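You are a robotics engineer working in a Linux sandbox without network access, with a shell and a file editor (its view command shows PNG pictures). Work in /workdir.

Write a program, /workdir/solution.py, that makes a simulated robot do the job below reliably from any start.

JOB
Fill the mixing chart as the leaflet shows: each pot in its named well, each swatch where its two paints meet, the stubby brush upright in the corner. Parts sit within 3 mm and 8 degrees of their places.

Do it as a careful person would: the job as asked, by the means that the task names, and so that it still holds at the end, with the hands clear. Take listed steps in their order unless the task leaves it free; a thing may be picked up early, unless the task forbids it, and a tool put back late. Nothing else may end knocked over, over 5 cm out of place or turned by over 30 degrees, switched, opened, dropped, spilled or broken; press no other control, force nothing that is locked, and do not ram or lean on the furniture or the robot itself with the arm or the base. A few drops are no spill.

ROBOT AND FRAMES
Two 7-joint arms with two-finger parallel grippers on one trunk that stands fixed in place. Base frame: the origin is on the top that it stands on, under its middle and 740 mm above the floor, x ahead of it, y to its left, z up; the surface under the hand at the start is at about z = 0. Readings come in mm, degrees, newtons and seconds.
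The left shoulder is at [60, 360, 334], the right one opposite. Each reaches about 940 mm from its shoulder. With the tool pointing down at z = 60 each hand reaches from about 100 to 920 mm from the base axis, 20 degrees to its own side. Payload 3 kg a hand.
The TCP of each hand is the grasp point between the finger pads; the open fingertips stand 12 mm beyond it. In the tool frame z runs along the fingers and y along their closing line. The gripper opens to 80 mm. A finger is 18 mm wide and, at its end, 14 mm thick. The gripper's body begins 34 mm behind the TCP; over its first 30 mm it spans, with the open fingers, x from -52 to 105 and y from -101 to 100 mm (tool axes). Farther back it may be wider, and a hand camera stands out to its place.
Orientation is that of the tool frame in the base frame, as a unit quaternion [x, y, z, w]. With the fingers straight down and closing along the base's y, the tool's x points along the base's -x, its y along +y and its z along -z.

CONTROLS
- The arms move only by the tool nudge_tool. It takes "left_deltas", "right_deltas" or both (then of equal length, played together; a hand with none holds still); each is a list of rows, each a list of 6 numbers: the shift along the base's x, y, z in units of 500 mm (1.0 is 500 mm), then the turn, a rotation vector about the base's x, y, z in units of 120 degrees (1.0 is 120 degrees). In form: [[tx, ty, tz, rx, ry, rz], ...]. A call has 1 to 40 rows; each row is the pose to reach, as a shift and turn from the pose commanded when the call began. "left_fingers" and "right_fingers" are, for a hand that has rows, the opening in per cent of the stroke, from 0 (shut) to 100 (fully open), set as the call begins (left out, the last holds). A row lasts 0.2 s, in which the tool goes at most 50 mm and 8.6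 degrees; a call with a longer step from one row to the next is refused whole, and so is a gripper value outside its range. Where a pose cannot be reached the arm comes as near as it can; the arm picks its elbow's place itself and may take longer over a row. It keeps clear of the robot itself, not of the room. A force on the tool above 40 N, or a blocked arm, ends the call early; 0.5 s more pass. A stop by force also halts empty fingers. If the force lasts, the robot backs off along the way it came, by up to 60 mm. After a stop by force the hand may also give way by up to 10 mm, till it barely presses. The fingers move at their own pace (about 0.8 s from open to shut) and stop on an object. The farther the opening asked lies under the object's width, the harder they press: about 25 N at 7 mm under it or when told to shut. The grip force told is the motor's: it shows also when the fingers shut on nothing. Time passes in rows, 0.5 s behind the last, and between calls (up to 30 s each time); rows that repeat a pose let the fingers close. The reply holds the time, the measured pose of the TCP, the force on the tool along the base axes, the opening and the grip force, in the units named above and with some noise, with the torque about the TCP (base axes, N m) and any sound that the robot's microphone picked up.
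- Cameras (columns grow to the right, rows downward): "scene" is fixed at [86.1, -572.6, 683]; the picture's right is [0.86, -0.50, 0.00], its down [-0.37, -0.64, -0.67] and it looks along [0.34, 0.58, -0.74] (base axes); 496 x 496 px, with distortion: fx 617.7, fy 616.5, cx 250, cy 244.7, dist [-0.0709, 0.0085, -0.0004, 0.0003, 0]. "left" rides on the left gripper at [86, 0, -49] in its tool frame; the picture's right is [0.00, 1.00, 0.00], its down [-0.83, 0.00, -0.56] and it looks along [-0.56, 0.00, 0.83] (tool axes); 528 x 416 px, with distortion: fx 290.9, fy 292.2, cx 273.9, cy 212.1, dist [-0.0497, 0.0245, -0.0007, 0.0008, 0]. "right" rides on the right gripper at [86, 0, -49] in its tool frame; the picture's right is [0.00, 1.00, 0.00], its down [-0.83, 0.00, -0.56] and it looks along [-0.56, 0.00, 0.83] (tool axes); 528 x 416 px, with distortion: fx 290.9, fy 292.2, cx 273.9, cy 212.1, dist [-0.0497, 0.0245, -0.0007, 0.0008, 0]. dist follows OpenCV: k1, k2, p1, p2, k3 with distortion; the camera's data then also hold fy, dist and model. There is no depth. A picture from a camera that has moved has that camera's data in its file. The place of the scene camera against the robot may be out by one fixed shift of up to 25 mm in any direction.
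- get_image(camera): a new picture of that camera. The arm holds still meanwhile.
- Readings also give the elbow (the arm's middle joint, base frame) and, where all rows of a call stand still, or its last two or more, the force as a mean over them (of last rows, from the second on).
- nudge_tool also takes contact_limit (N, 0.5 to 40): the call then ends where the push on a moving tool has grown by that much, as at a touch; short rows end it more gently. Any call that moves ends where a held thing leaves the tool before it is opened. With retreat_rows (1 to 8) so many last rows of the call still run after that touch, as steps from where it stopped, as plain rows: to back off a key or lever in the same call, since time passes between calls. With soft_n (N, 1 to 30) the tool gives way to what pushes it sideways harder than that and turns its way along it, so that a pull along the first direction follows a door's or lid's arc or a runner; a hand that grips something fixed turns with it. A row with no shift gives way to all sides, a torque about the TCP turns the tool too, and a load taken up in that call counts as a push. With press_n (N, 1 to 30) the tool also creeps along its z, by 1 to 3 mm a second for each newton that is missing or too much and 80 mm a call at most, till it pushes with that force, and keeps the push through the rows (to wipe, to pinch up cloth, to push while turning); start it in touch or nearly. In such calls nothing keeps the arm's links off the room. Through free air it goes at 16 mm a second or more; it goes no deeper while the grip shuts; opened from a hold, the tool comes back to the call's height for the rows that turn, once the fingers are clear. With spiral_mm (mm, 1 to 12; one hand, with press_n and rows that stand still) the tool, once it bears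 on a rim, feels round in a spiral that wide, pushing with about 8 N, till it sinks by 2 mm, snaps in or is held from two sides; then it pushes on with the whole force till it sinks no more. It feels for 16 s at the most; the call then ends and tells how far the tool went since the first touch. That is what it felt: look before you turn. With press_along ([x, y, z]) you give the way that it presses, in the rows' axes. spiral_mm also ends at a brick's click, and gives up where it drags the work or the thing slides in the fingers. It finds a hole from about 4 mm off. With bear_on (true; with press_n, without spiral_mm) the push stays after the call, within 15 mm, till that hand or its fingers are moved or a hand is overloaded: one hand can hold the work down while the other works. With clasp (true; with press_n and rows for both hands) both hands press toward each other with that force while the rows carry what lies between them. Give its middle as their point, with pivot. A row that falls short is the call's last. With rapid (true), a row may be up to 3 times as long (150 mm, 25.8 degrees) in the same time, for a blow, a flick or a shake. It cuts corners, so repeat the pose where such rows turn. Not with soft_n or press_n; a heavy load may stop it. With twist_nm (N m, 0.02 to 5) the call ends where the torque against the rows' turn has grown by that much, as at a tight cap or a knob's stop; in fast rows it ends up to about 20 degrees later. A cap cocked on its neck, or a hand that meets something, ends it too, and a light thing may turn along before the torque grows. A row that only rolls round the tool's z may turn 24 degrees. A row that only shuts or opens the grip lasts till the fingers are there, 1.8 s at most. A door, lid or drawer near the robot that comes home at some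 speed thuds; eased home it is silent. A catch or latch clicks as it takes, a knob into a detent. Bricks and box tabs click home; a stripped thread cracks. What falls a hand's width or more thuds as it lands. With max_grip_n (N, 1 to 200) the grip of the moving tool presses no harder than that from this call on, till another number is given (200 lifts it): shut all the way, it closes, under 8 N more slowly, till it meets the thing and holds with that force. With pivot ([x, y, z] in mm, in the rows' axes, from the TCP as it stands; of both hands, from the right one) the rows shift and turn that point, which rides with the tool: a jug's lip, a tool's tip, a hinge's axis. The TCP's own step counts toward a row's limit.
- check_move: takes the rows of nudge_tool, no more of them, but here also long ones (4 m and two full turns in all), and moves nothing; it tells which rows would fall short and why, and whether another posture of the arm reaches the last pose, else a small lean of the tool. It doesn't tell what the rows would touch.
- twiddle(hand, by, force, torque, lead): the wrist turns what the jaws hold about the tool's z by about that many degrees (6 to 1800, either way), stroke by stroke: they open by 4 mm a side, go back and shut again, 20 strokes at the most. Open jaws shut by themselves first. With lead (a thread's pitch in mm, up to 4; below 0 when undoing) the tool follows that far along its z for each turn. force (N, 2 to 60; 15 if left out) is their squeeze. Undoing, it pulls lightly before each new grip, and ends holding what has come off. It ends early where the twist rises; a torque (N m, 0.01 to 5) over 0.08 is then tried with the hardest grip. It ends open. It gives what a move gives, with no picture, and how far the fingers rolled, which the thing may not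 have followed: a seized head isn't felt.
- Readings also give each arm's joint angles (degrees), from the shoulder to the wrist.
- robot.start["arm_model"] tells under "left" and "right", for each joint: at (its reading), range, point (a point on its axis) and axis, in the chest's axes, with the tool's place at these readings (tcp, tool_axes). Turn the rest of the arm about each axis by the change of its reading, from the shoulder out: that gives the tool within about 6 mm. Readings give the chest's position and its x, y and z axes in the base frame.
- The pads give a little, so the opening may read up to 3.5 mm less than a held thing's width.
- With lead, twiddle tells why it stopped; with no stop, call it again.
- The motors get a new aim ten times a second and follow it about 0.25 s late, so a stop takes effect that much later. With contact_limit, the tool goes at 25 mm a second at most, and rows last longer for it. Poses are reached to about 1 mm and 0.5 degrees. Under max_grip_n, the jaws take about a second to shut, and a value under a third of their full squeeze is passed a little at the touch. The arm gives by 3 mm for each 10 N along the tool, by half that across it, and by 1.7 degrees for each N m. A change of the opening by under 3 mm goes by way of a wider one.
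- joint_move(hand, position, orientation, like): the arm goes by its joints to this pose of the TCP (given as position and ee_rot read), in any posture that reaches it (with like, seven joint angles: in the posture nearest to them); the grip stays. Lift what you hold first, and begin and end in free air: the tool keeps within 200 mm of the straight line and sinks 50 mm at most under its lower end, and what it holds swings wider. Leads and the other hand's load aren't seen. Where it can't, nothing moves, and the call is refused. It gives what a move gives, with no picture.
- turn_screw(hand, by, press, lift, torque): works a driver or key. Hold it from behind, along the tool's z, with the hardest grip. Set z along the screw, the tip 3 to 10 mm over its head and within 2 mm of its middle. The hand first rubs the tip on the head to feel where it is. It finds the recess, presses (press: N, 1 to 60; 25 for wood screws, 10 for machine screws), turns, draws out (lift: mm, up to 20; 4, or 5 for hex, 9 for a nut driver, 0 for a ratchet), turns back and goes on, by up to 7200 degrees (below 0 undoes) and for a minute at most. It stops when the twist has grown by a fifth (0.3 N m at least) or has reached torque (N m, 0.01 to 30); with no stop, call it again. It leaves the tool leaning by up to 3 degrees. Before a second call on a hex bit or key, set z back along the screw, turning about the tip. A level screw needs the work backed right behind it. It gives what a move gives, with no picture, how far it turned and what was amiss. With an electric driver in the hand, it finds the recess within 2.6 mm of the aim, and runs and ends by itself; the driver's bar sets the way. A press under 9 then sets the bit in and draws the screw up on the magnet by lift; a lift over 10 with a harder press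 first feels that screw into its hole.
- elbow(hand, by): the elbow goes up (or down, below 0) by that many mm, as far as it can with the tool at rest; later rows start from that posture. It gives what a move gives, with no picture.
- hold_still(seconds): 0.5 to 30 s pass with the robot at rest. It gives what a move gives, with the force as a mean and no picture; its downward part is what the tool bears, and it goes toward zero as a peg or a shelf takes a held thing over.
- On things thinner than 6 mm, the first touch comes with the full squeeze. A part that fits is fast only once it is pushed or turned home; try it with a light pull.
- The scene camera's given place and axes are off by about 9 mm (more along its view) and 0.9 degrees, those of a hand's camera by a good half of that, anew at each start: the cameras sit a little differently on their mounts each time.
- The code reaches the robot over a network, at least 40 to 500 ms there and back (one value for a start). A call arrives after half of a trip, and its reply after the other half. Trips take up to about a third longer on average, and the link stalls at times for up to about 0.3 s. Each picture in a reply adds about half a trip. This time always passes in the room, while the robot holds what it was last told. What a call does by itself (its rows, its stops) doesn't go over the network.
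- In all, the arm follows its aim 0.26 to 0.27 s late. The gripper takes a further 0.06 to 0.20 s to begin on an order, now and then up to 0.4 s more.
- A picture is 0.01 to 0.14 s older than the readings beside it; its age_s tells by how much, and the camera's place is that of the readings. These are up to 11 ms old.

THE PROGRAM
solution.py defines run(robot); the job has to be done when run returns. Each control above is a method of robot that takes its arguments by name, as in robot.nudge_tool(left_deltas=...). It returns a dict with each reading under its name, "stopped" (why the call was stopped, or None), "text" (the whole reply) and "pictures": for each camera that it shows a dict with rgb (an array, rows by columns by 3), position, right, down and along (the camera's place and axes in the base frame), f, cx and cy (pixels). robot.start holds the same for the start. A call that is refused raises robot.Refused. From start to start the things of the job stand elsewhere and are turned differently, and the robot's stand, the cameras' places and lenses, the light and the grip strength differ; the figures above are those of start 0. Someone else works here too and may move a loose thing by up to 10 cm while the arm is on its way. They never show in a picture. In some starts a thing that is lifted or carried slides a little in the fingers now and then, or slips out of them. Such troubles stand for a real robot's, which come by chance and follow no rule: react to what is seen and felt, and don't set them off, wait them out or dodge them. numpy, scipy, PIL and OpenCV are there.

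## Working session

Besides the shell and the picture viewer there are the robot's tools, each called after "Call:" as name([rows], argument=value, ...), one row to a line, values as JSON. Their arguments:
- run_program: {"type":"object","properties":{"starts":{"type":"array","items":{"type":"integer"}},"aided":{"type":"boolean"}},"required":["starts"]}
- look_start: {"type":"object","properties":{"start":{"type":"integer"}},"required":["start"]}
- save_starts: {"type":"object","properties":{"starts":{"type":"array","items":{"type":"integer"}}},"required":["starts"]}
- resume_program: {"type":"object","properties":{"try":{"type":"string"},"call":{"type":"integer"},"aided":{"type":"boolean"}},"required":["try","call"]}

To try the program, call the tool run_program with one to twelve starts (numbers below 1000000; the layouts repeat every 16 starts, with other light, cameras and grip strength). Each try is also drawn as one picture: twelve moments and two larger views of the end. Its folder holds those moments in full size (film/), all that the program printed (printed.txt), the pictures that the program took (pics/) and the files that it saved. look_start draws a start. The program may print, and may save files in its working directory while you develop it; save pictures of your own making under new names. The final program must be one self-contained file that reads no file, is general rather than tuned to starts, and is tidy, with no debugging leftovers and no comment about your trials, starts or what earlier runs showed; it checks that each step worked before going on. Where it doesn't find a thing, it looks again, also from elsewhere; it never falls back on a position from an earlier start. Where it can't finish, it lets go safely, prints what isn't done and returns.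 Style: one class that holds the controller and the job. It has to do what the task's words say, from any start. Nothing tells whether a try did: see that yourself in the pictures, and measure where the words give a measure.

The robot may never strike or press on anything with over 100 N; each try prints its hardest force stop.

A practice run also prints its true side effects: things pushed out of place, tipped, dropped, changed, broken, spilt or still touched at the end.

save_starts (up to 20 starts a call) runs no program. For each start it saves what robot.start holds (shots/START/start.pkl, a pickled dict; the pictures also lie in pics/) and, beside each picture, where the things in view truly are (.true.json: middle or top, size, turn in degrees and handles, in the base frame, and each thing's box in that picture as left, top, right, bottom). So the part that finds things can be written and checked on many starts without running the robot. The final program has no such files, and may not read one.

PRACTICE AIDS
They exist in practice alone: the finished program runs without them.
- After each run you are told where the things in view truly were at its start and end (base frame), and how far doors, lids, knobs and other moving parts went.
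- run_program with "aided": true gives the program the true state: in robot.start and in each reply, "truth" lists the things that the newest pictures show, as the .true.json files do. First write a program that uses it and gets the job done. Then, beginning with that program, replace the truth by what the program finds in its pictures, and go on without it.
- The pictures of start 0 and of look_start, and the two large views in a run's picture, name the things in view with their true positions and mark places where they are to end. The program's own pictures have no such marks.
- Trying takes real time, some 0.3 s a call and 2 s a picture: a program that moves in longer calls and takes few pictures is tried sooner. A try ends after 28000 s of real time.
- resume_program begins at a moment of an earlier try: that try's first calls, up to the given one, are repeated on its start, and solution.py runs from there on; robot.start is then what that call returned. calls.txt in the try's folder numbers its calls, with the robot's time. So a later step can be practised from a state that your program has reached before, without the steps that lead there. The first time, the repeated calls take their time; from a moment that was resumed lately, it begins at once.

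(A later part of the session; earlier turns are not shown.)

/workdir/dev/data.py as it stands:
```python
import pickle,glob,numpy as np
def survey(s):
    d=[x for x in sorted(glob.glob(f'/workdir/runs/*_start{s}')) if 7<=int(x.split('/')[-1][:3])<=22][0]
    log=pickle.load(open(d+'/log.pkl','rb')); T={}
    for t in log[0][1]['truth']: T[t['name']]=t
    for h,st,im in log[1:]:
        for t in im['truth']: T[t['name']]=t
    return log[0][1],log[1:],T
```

View /workdir/pics/r.png

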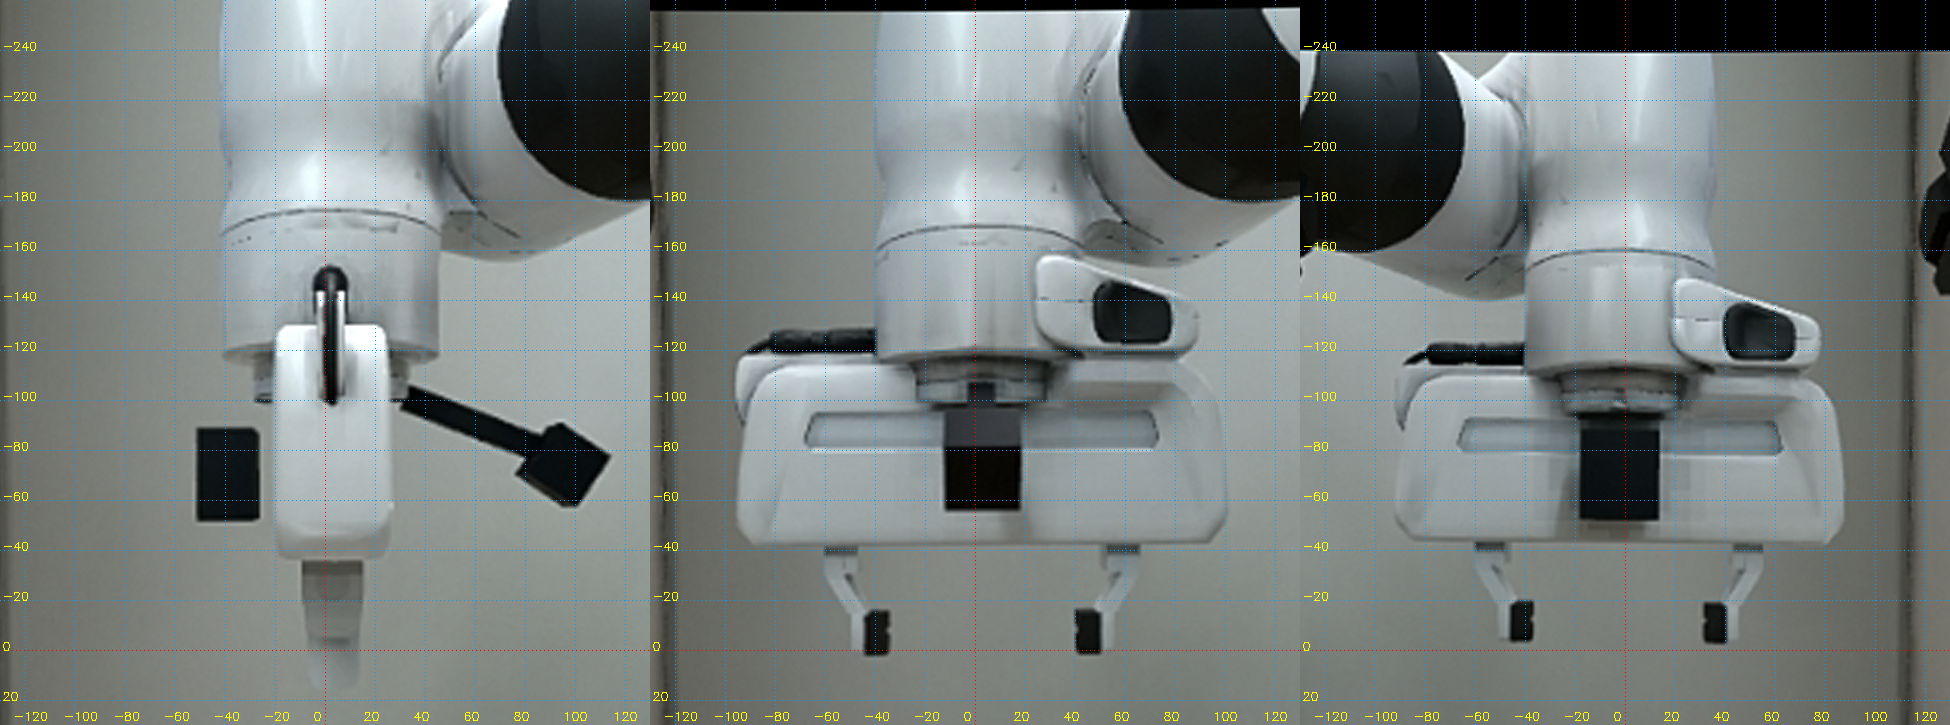

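View /workdir/start0/pics/000_scene.png

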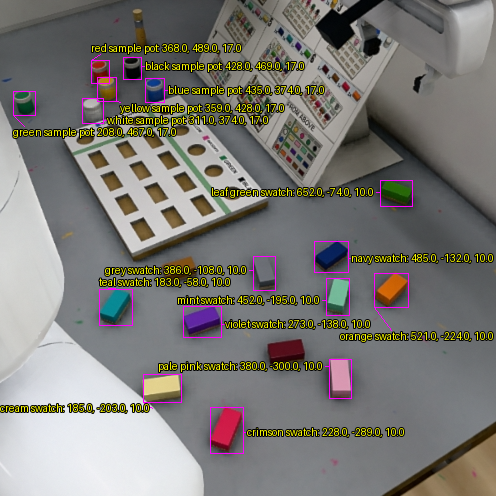

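```bash
cd /workdir; python3 -c "
import sys; sys.path.insert(0,'dev')
from data import *
st,log,T=survey(0)
print(st['arm_model']['left'])
print(st['arm_model']['right'])
print(st['text'][:1500])
for k,v in T.items(): print(k,v)
"; ls runs/007_start0/pics | head -50; ls pics
```

```text
{'at': [3.37, -1.99, 1.0, 129.45, 0.04, 52.55, 4.35], 'range': [[-164.0, 164.0], [-99.0, 99.0], [-164.0, 164.0], [6.0, 174.0], [-164.0, 164.0], [-33.0, 179.0], [-209.0, 119.0]], 'point': [[60.0, 360.0, 0.0], [60.0, 360.0, 0.0], [49.0, 360.6, 315.8], [131.2, 354.4, 318.7], [485.2, 327.4, 150.7], [485.2, 327.4, 150.7], [573.0, 320.8, 43.7]], 'axis': [[0.0, 0.0, -1.0], [0.0588, 0.9983, 0.0], [0.0347, -0.002, -0.9994], [0.0762, 0.9971, 0.0006], [-0.7916, 0.0601, 0.6081], [0.0757, 0.9971, 0.0], [0.0, -0.0001, 1.0]], 'slides': [False, False, False, False, False, False, False], 'tcp': [573.0, 320.8, -56.3], 'tool_axes': [[-1.0, 0.0, 0.0], [0.0, 1.0, 0.0001], [0.0, 0.0001, -1.0]]}
{'at': [20.29, -0.55, 5.05, 122.92, 0.05, 57.63, 25.31], 'range': [[-164.0, 164.0], [-99.0, 99.0], [-164.0, 164.0], [6.0, 174.0], [-164.0, 164.0], [-33.0, 179.0], [-209.0, 119.0]], 'point': [[60.0, -360.0, 0.0], [60.0, -360.0, 0.0], [57.2, -361.1, 316.0], [131.7, -325.7, 316.8], [464.8, -168.1, 180.9], [464.8, -168.1, 180.9], [544.4, -130.5, 73.9]], 'axis': [[0.0, 0.0, 1.0], [-0.3467, 0.938, 0.0], [-0.009, -0.0033, 1.0], [-0.428, 0.9038, -0.0008], [0.7636, 0.3611, -0.5354], [-0.4275, 0.904, 0.0], [0.0001, 0.0, -1.0]], 'slides': [False, False, False, False, False, False, False], 'tcp': [544.4, -130.5, -26.1], 'tool_axes': [[-1.0, -0.0001, -0.0001], [-0.0001, 1.0, 0.0], [0.0001, 0.0, -1.0]]}
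t: 0.0
left_position: [573.2, 320.8, 277.6]
left_ee_rot: [0.0, 1.0, 0.0, 0.0]
left_contact_force: [0.4, -0.5, 0.1]
left_ft_torque: [0.01, -0.02, 0.03]
left_width: 80.1
left_grip_force: 0.0
left_joint angles: [3.4, -2.0, 1.0, 129.4, 0.0, 52.5, 4.3]
left_elbow: [131.1, 354.2, 654.0]
right_position: [544.5, -130.6, 307.9]
right_ee_rot: [0.0, 1.0, 0.0, 0.0]
right_contact_force: [0.3, 0.0, -0.2]
right_ft_torque: [0.0, -0.01, -0.06]
right_width: 79.9
right_grip_force: 0.1
right_joint angles: [20.3, -0.6, 5.1, 122.9, 0.1, 57.6, 25.3]
right_elbow: [130.1, -325.2, 652.8]
chest position: [-0.1, 0.1, 334.0]
chest axes: [[1.0, 0.0, 0.0], [0.0, 1.0, 0.0], [0.0, 0.0, 1.0]]
yellow sample pot {'name': 'yellow sample pot', 'centre': [359.0, 428.0, 17.0], 'size': [30.0, 30.0, 35.0], 'yaw': -100.0, 'tilt': 0, 'foot_top_z': [0.0, 35.0]}
green sample pot {'name': 'green sample pot', 'centre': [208.0, 467.0, 17.0], 'size': [30.0, 30.0, 35.0], 'yaw': -47.0, 'tilt': 0, 'foot_top_z': [0.0, 35.0]}
black sample pot {'name': 'black sample pot', 'centre': [428.0, 469.0, 17.0], 'size': [30.0, 30.0, 35.0], 'yaw': -155.0, 'tilt': 0, 'foot_top_z': [0.0, 35.0]}
white sample pot {'name': 'white sample pot', 'centre': [311.0, 374.0, 17.0], 'size': [30.0, 30.0, 35.0], 'yaw': -149.0, 'tilt': 0, 'foot_top_z': [0.0, 35.0]}
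blue sample pot {'name': 'blue sample pot', 'centre': [435.0, 374.0, 17.0], 'size': [30.0, 30.0, 35.0], 'yaw': 80.0, 'tilt': 0, 'foot_top_z': [0.0, 35.0]}
red sample pot {'name': 'red sample pot', 'centre': [368.0, 489.0, 17.0], 'size': [30.0, 30.0, 35.0], 'yaw': -121.0, 'tilt': 0, 'foot_top_z': [0.0, 35.0]}
cream swatch {'name': 'cream swatch', 'centre': [185.0, -203.0, 10.0], 'size': [44.0, 22.0, 20.0], 'yaw': -21.0, 'tilt': 0, 'foot_top_z': [0.0, 20.0]}
pale pink swatch {'name': 'pale pink swatch', 'centre': [380.0, -300.0, 10.0], 'size': [44.0, 22.0, 20.0], 'yaw': 59.0, 'tilt': 0, 'foot_top_z': [0.0, 20.0]}
mint swatch {'name': 'mint swatch', 'centre': [452.0, -195.0, 10.0], 'size': [44.0, 22.0, 20.0], 'yaw': -137.0, 'tilt': 0, 'foot_top_z': [0.0, 21.0]}
grey swatch {'name': 'grey swatch', 'centre': [386.0, -108.0, 10.0], 'size': [44.0, 22.0, 20.0], 'yaw': -108.0, 'tilt': 0, 'foot_top_z': [0.0, 20.0]}
leaf green swatch {'name': 'leaf green swatch', 'centre': [652.0, -74.0, 10.0], 'size': [44.0, 22.0, 20.0], 'yaw': 120.0, 'tilt': 0, 'foot_top_z': [0.0, 20.0]}
violet swatch {'name': 'violet swatch', 'centre': [273.0, -138.0, 10.0], 'size': [44.0, 22.0, 20.0], 'yaw': 173.0, 'tilt': 0, 'foot_top_z': [0.0, 20.0]}
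teal swatch {'name': 'teal swatch', 'centre': [183.0, -58.0, 10.0], 'size': [44.0, 22.0, 20.0], 'yaw': -142.0, 'tilt': 0, 'foot_top_z': [0.0, 20.0]}
navy swatch {'name': 'navy swatch', 'centre': [485.0, -132.0, 10.0], 'size': [44.0, 22.0, 20.0], 'yaw': 10.0, 'tilt': 0, 'foot_top_z': [0.0, 20.0]}
orange swatch {'name': 'orange swatch', 'centre': [521.0, -224.0, 10.0], 'size': [44.0, 22.0, 20.0], 'yaw': -164.0, 'tilt': 0, 'foot_top_z': [0.0, 20.0]}
crimson swatch {'name': 'crimson swatch', 'centre': [228.0, -289.0, 10.0], 'size': [44.0, 22.0, 20.0], 'yaw': 40.0, 'tilt': 0, 'foot_top_z': [0.0, 20.0]}
magenta sample pot {'name': 'magenta sample pot', 'centre': [131.0, 110.0, 17.0], 'size': [30.0, 30.0, 35.0], 'yaw': -86.0, 'tilt': 0, 'foot_top_z': [0.0, 35.0]}
000_left.json
000_left.png
000_right.json
000_right.png
000_scene.json
000_scene.png
003_left.json
003_left.png
006_right.json
006_right.png
008_right.json
008_right.png
010_right.json
010_right.png
013_right.json
013_right.png
015_right.json
015_right.png
017_right.json
017_right.png
020_right.json
020_right.png
022_right.json
022_right.png
024_right.json
024_right.png
028_left.json
028_left.png
031_left.json
031_left.png
033_left.json
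033_left.png
035_left.json
035_left.png
038_left.json
038_left.png
040_left.json
040_left.png
042_left.json
042_left.png
045_left.json
045_left.png
hands_left.png
hands_right.png
m.png
m2.png
r.png
scenes0.png
scenes1.png
```

```bash
cd /workdir; python3 dev/mosaic.py; python3 -c "
import cv2
a=cv2.imread('pics/r.png'); print(a.shape)"
```

```text
11 [343.4, 492.3, 303.2] [1.1, -2.1, -0.4] [-10.3, -20.7, -11.4, 142.1, -6.8, 87.9, -3.3]
(1200, 1944, 3)
```

View /workdir/pics/r.png

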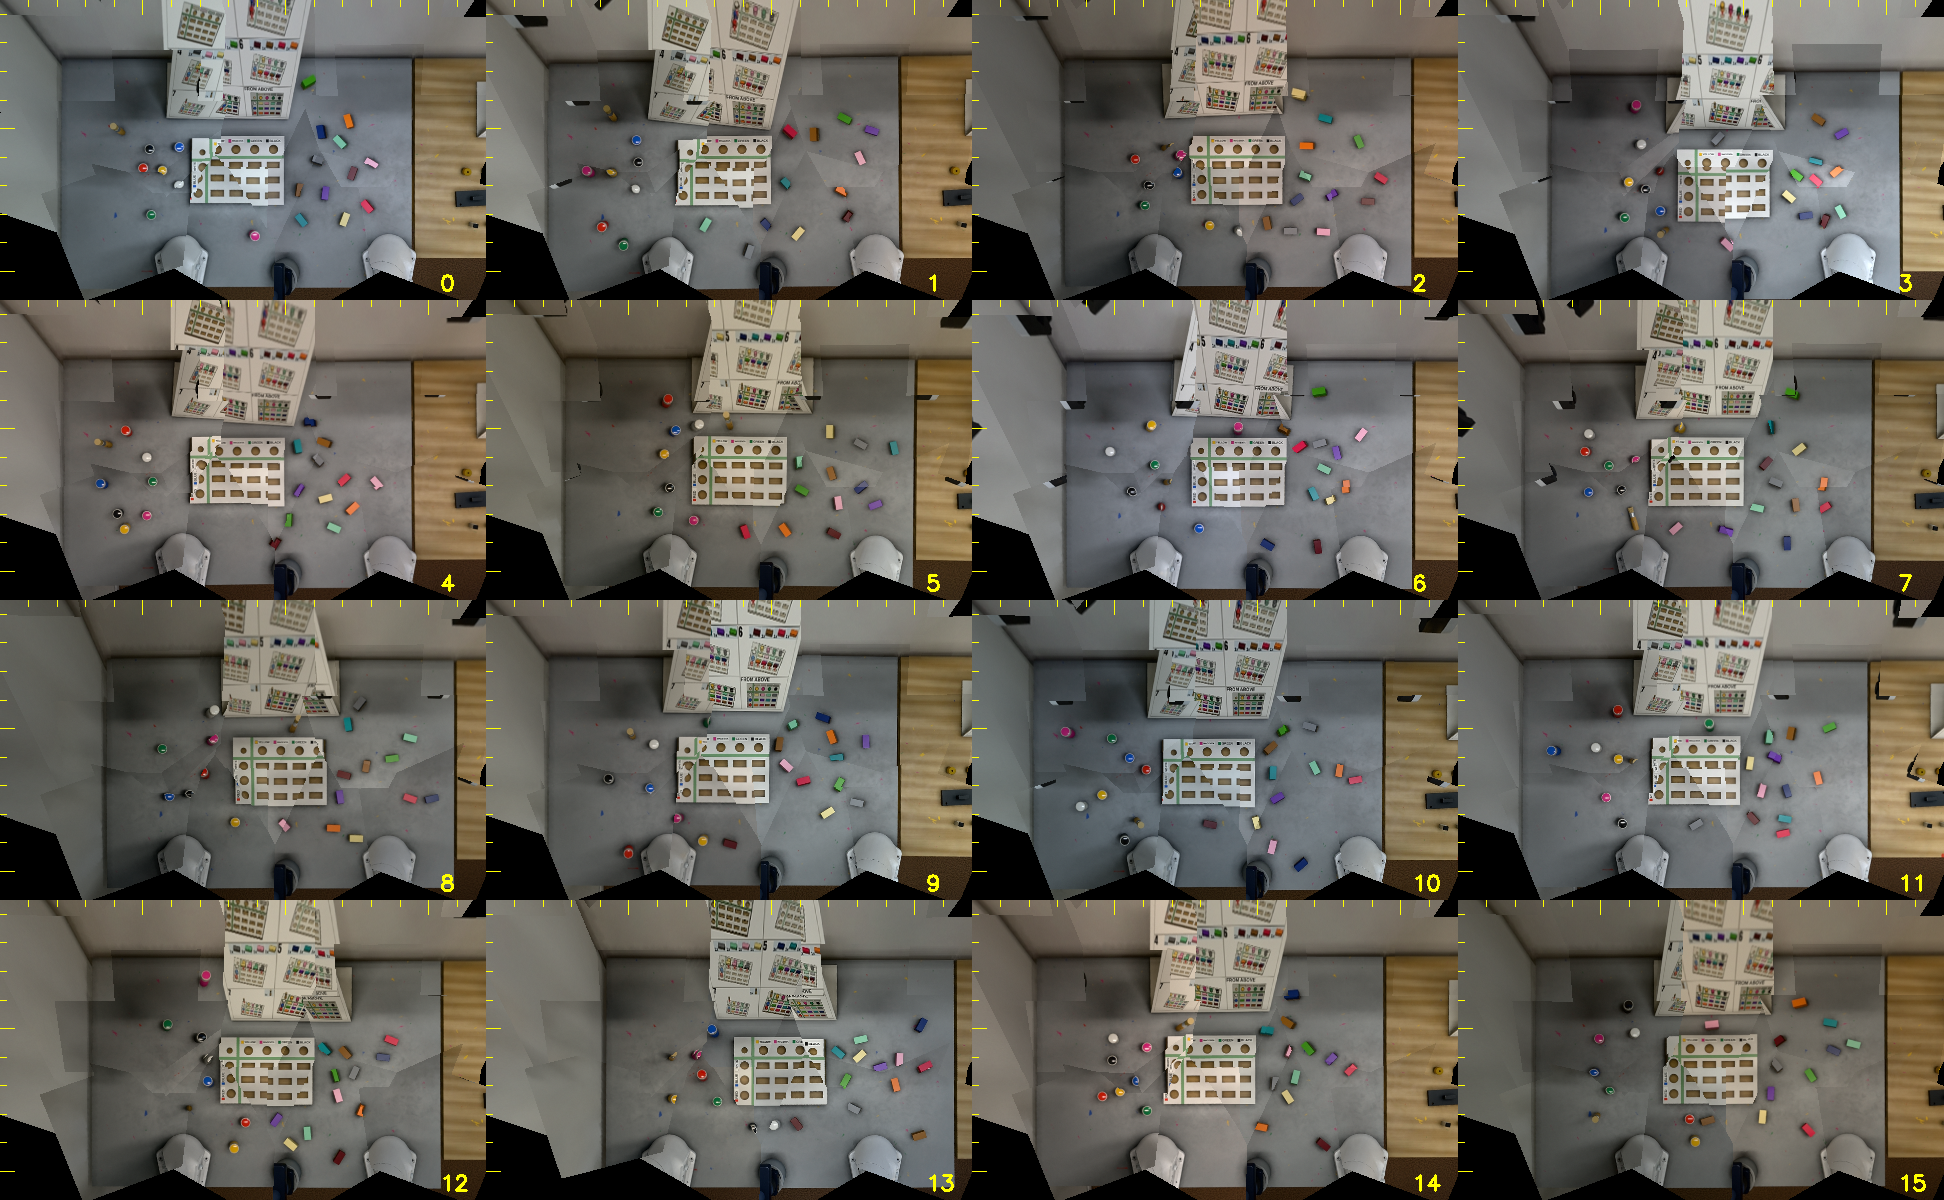

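```bash
cd /workdir; python3 -c "
import pickle,cv2,numpy as np
L=pickle.load(open('runs/004_start0/log.pkl','rb')); M=pickle.load(open('runs/005_start0/log.pkl','rb'))
for i,(h,r,im) in enumerate(L): print(4,i,h,r[h+'_position'],r[h+'_ee_rot'],r[h+'_width'])
for i,(h,r,im) in enumerate(M): print(5,i,h,r[h+'_position'],r[h+'_ee_rot'],r[h+'_width'])
print({k:v for k,v in M[-1][2]['pictures']['right'].items() if k!='rgb'})
ims=[im['pictures'][h]['rgb'][::-1,::-1,::-1] for h,r,im in [L[5],L[6],L[7],L[12],L[13],L[14]]+M[-3:]]
cv2.imwrite('pics/m.png',np.vstack([np.hstack(ims[i:i+3]) for i in (0,3,6)]))
"
```

```text
4 0 left [400.7, 478.0, 300.4] [0.0, 1.0, 0.0, 0.0] 80.1
4 1 right [327.7, 167.7, 301.3] [0.001, 0.976, -0.001, -0.216] 79.9
4 2 right [347.7, 170.3, 200.7] [0.002, 0.956, -0.001, -0.292] 79.9
4 3 right [350.8, 170.2, 130.1] [0.001, 0.956, 0.001, -0.292] 79.9
4 4 right [300.0, 170.6, 120.0] [-0.001, 1.0, -0.001, 0.0] 79.9
4 5 right [470.5, 169.9, 201.1] [-0.001, 0.976, 0.001, 0.216] 79.9
4 6 right [491.8, 99.6, 141.2] [0.0, 0.966, 0.001, 0.257] 79.9
4 7 right [488.5, 239.5, 141.9] [0.0, 0.966, 0.001, 0.257] 79.9
4 8 right [377.3, 171.4, 201.0] [-0.002, 1.0, 0.0, -0.002] 79.9
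4 9 right [351.3, 168.6, 200.4] [-0.49, 0.854, -0.085, -0.149] 79.9
4 10 right [349.6, 170.1, 200.5] [0.492, 0.853, 0.087, -0.151] 79.9
4 11 right [301.0, -131.2, 301.5] [0.0, 0.985, 0.001, -0.173] 79.9
4 12 right [298.3, -129.3, 102.5] [0.0, 0.985, 0.001, -0.173] 79.9
4 13 right [271.8, -137.5, 60.9] [-0.002, 1.0, -0.001, 0.0] 79.9
4 14 right [271.6, -137.8, 140.3] [-0.002, 1.0, -0.001, 0.0] 79.9
4 15 left [399.7, 477.5, 202.4] [-0.002, 0.985, 0.001, -0.172] 80.1
4 16 left [438.8, 540.0, 110.0] [0.0, 1.0, 0.002, -0.001] 80.1
4 17 left [340.9, 430.6, 89.2] [0.0, 1.0, 0.0, 0.0] 80.1
5 0 left [400.3, 477.5, 330.6] [0.001, 1.0, -0.001, 0.002] 80.1
5 1 left [400.3, 480.2, 399.0] [0.255, 0.951, -0.044, 0.168] 80.1
5 2 right [398.7, -100.3, 402.0] [-0.255, 0.951, 0.045, 0.17] 79.9
5 3 right [401.4, 100.3, 396.9] [0.003, 0.985, -0.001, 0.172] 79.9
5 4 right [399.2, -199.3, 201.2] [-0.482, 0.837, 0.13, 0.226] 79.9
5 5 right [273.5, -138.4, 45.1] [0.061, 0.998, 0.0, 0.0] 43.8
5 6 right [274.2, -137.9, 21.6] [0.061, 0.998, 0.0, -0.001] 43.8
5 7 right [274.1, -137.9, 21.6] [0.061, 0.998, 0.0, -0.001] 21.4
5 8 right [272.8, -136.5, 79.4] [0.061, 0.998, 0.0, 0.0] 21.4
5 9 right [315.6, 170.1, 80.4] [-0.706, 0.708, 0.0, -0.002] 21.4
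5 10 right [318.6, 169.6, 55.9] [0.708, -0.706, -0.001, 0.0] 21.4
5 11 right [318.8, 169.6, 47.8] [0.708, -0.706, -0.001, 0.0] 21.4
5 12 right [318.9, 170.2, 41.0] [0.708, -0.706, -0.001, 0.0] 21.4
5 13 right [318.9, 170.2, 40.9] [0.708, -0.706, -0.001, 0.001] 33.2
5 14 right [321.3, 171.8, 89.6] [0.708, -0.706, -0.001, 0.0] 33.2
5 15 right [324.3, 170.1, 294.6] [0.708, -0.706, -0.001, 0.0] 33.2
{'position': array([324.8,  83.9, 344.4]), 'right': array([-1.    , -0.0028,  0.0022]), 'down': array([-0.0011,  0.8268,  0.5625]), 'along': array([-0.0033,  0.5625, -0.8268]), 'f': 290.9, 'cx': 273.9, 'cy': 212.1, 'fy': 292.2, 'dist': array([-0.0497,  0.0245, -0.0007,  0.0008,  0.    ]), 'model': 'radial', 'age_s': 0.092}
```

View /workdir/pics/m.png

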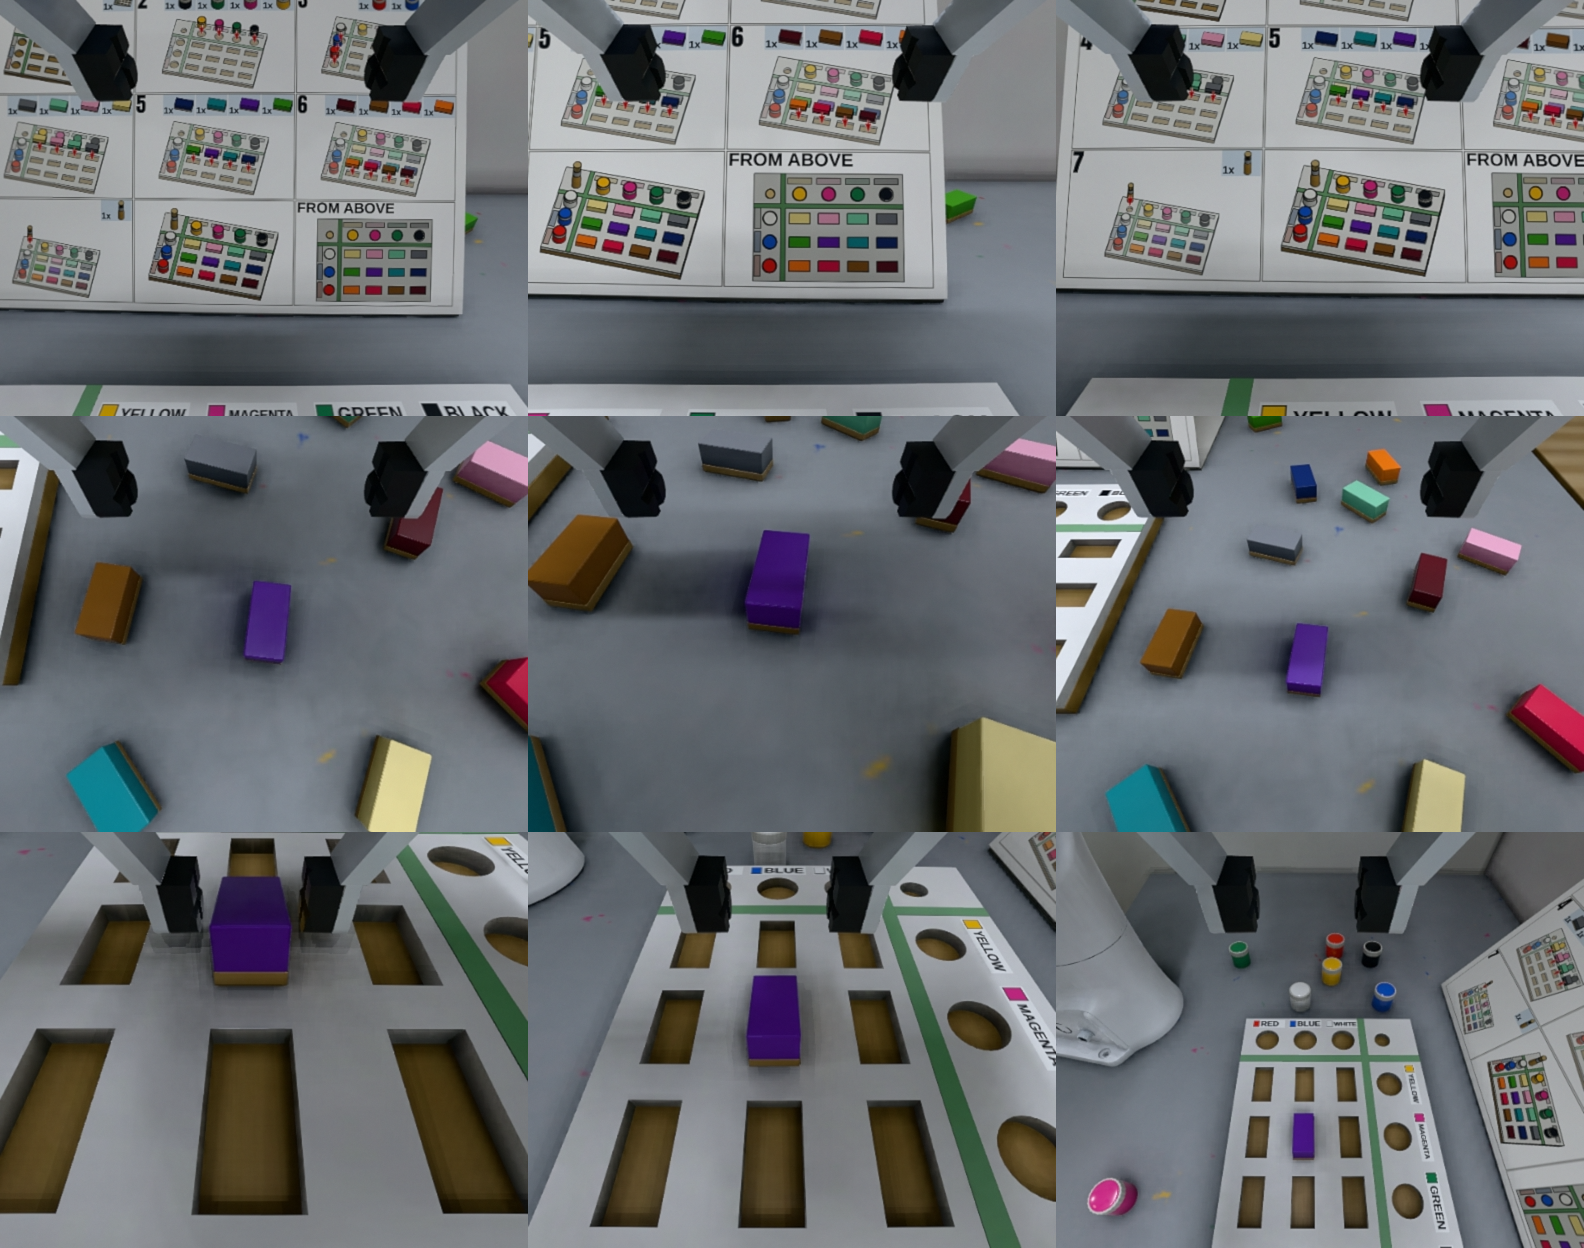

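```bash
cd /workdir; python3 -c "
import pickle,cv2,numpy as np
L=pickle.load(open('runs/004_start0/log.pkl','rb'))
ims=[cv2.resize(im['pictures'][h]['rgb'][::-1,::-1,::-1],None,fx=1.5,fy=1.5,interpolation=cv2.INTER_CUBIC) for h,r,im in [L[16],L[17]]]
cv2.imwrite('pics/m.png',np.hstack(ims))
"
```

```text
(no output)
```

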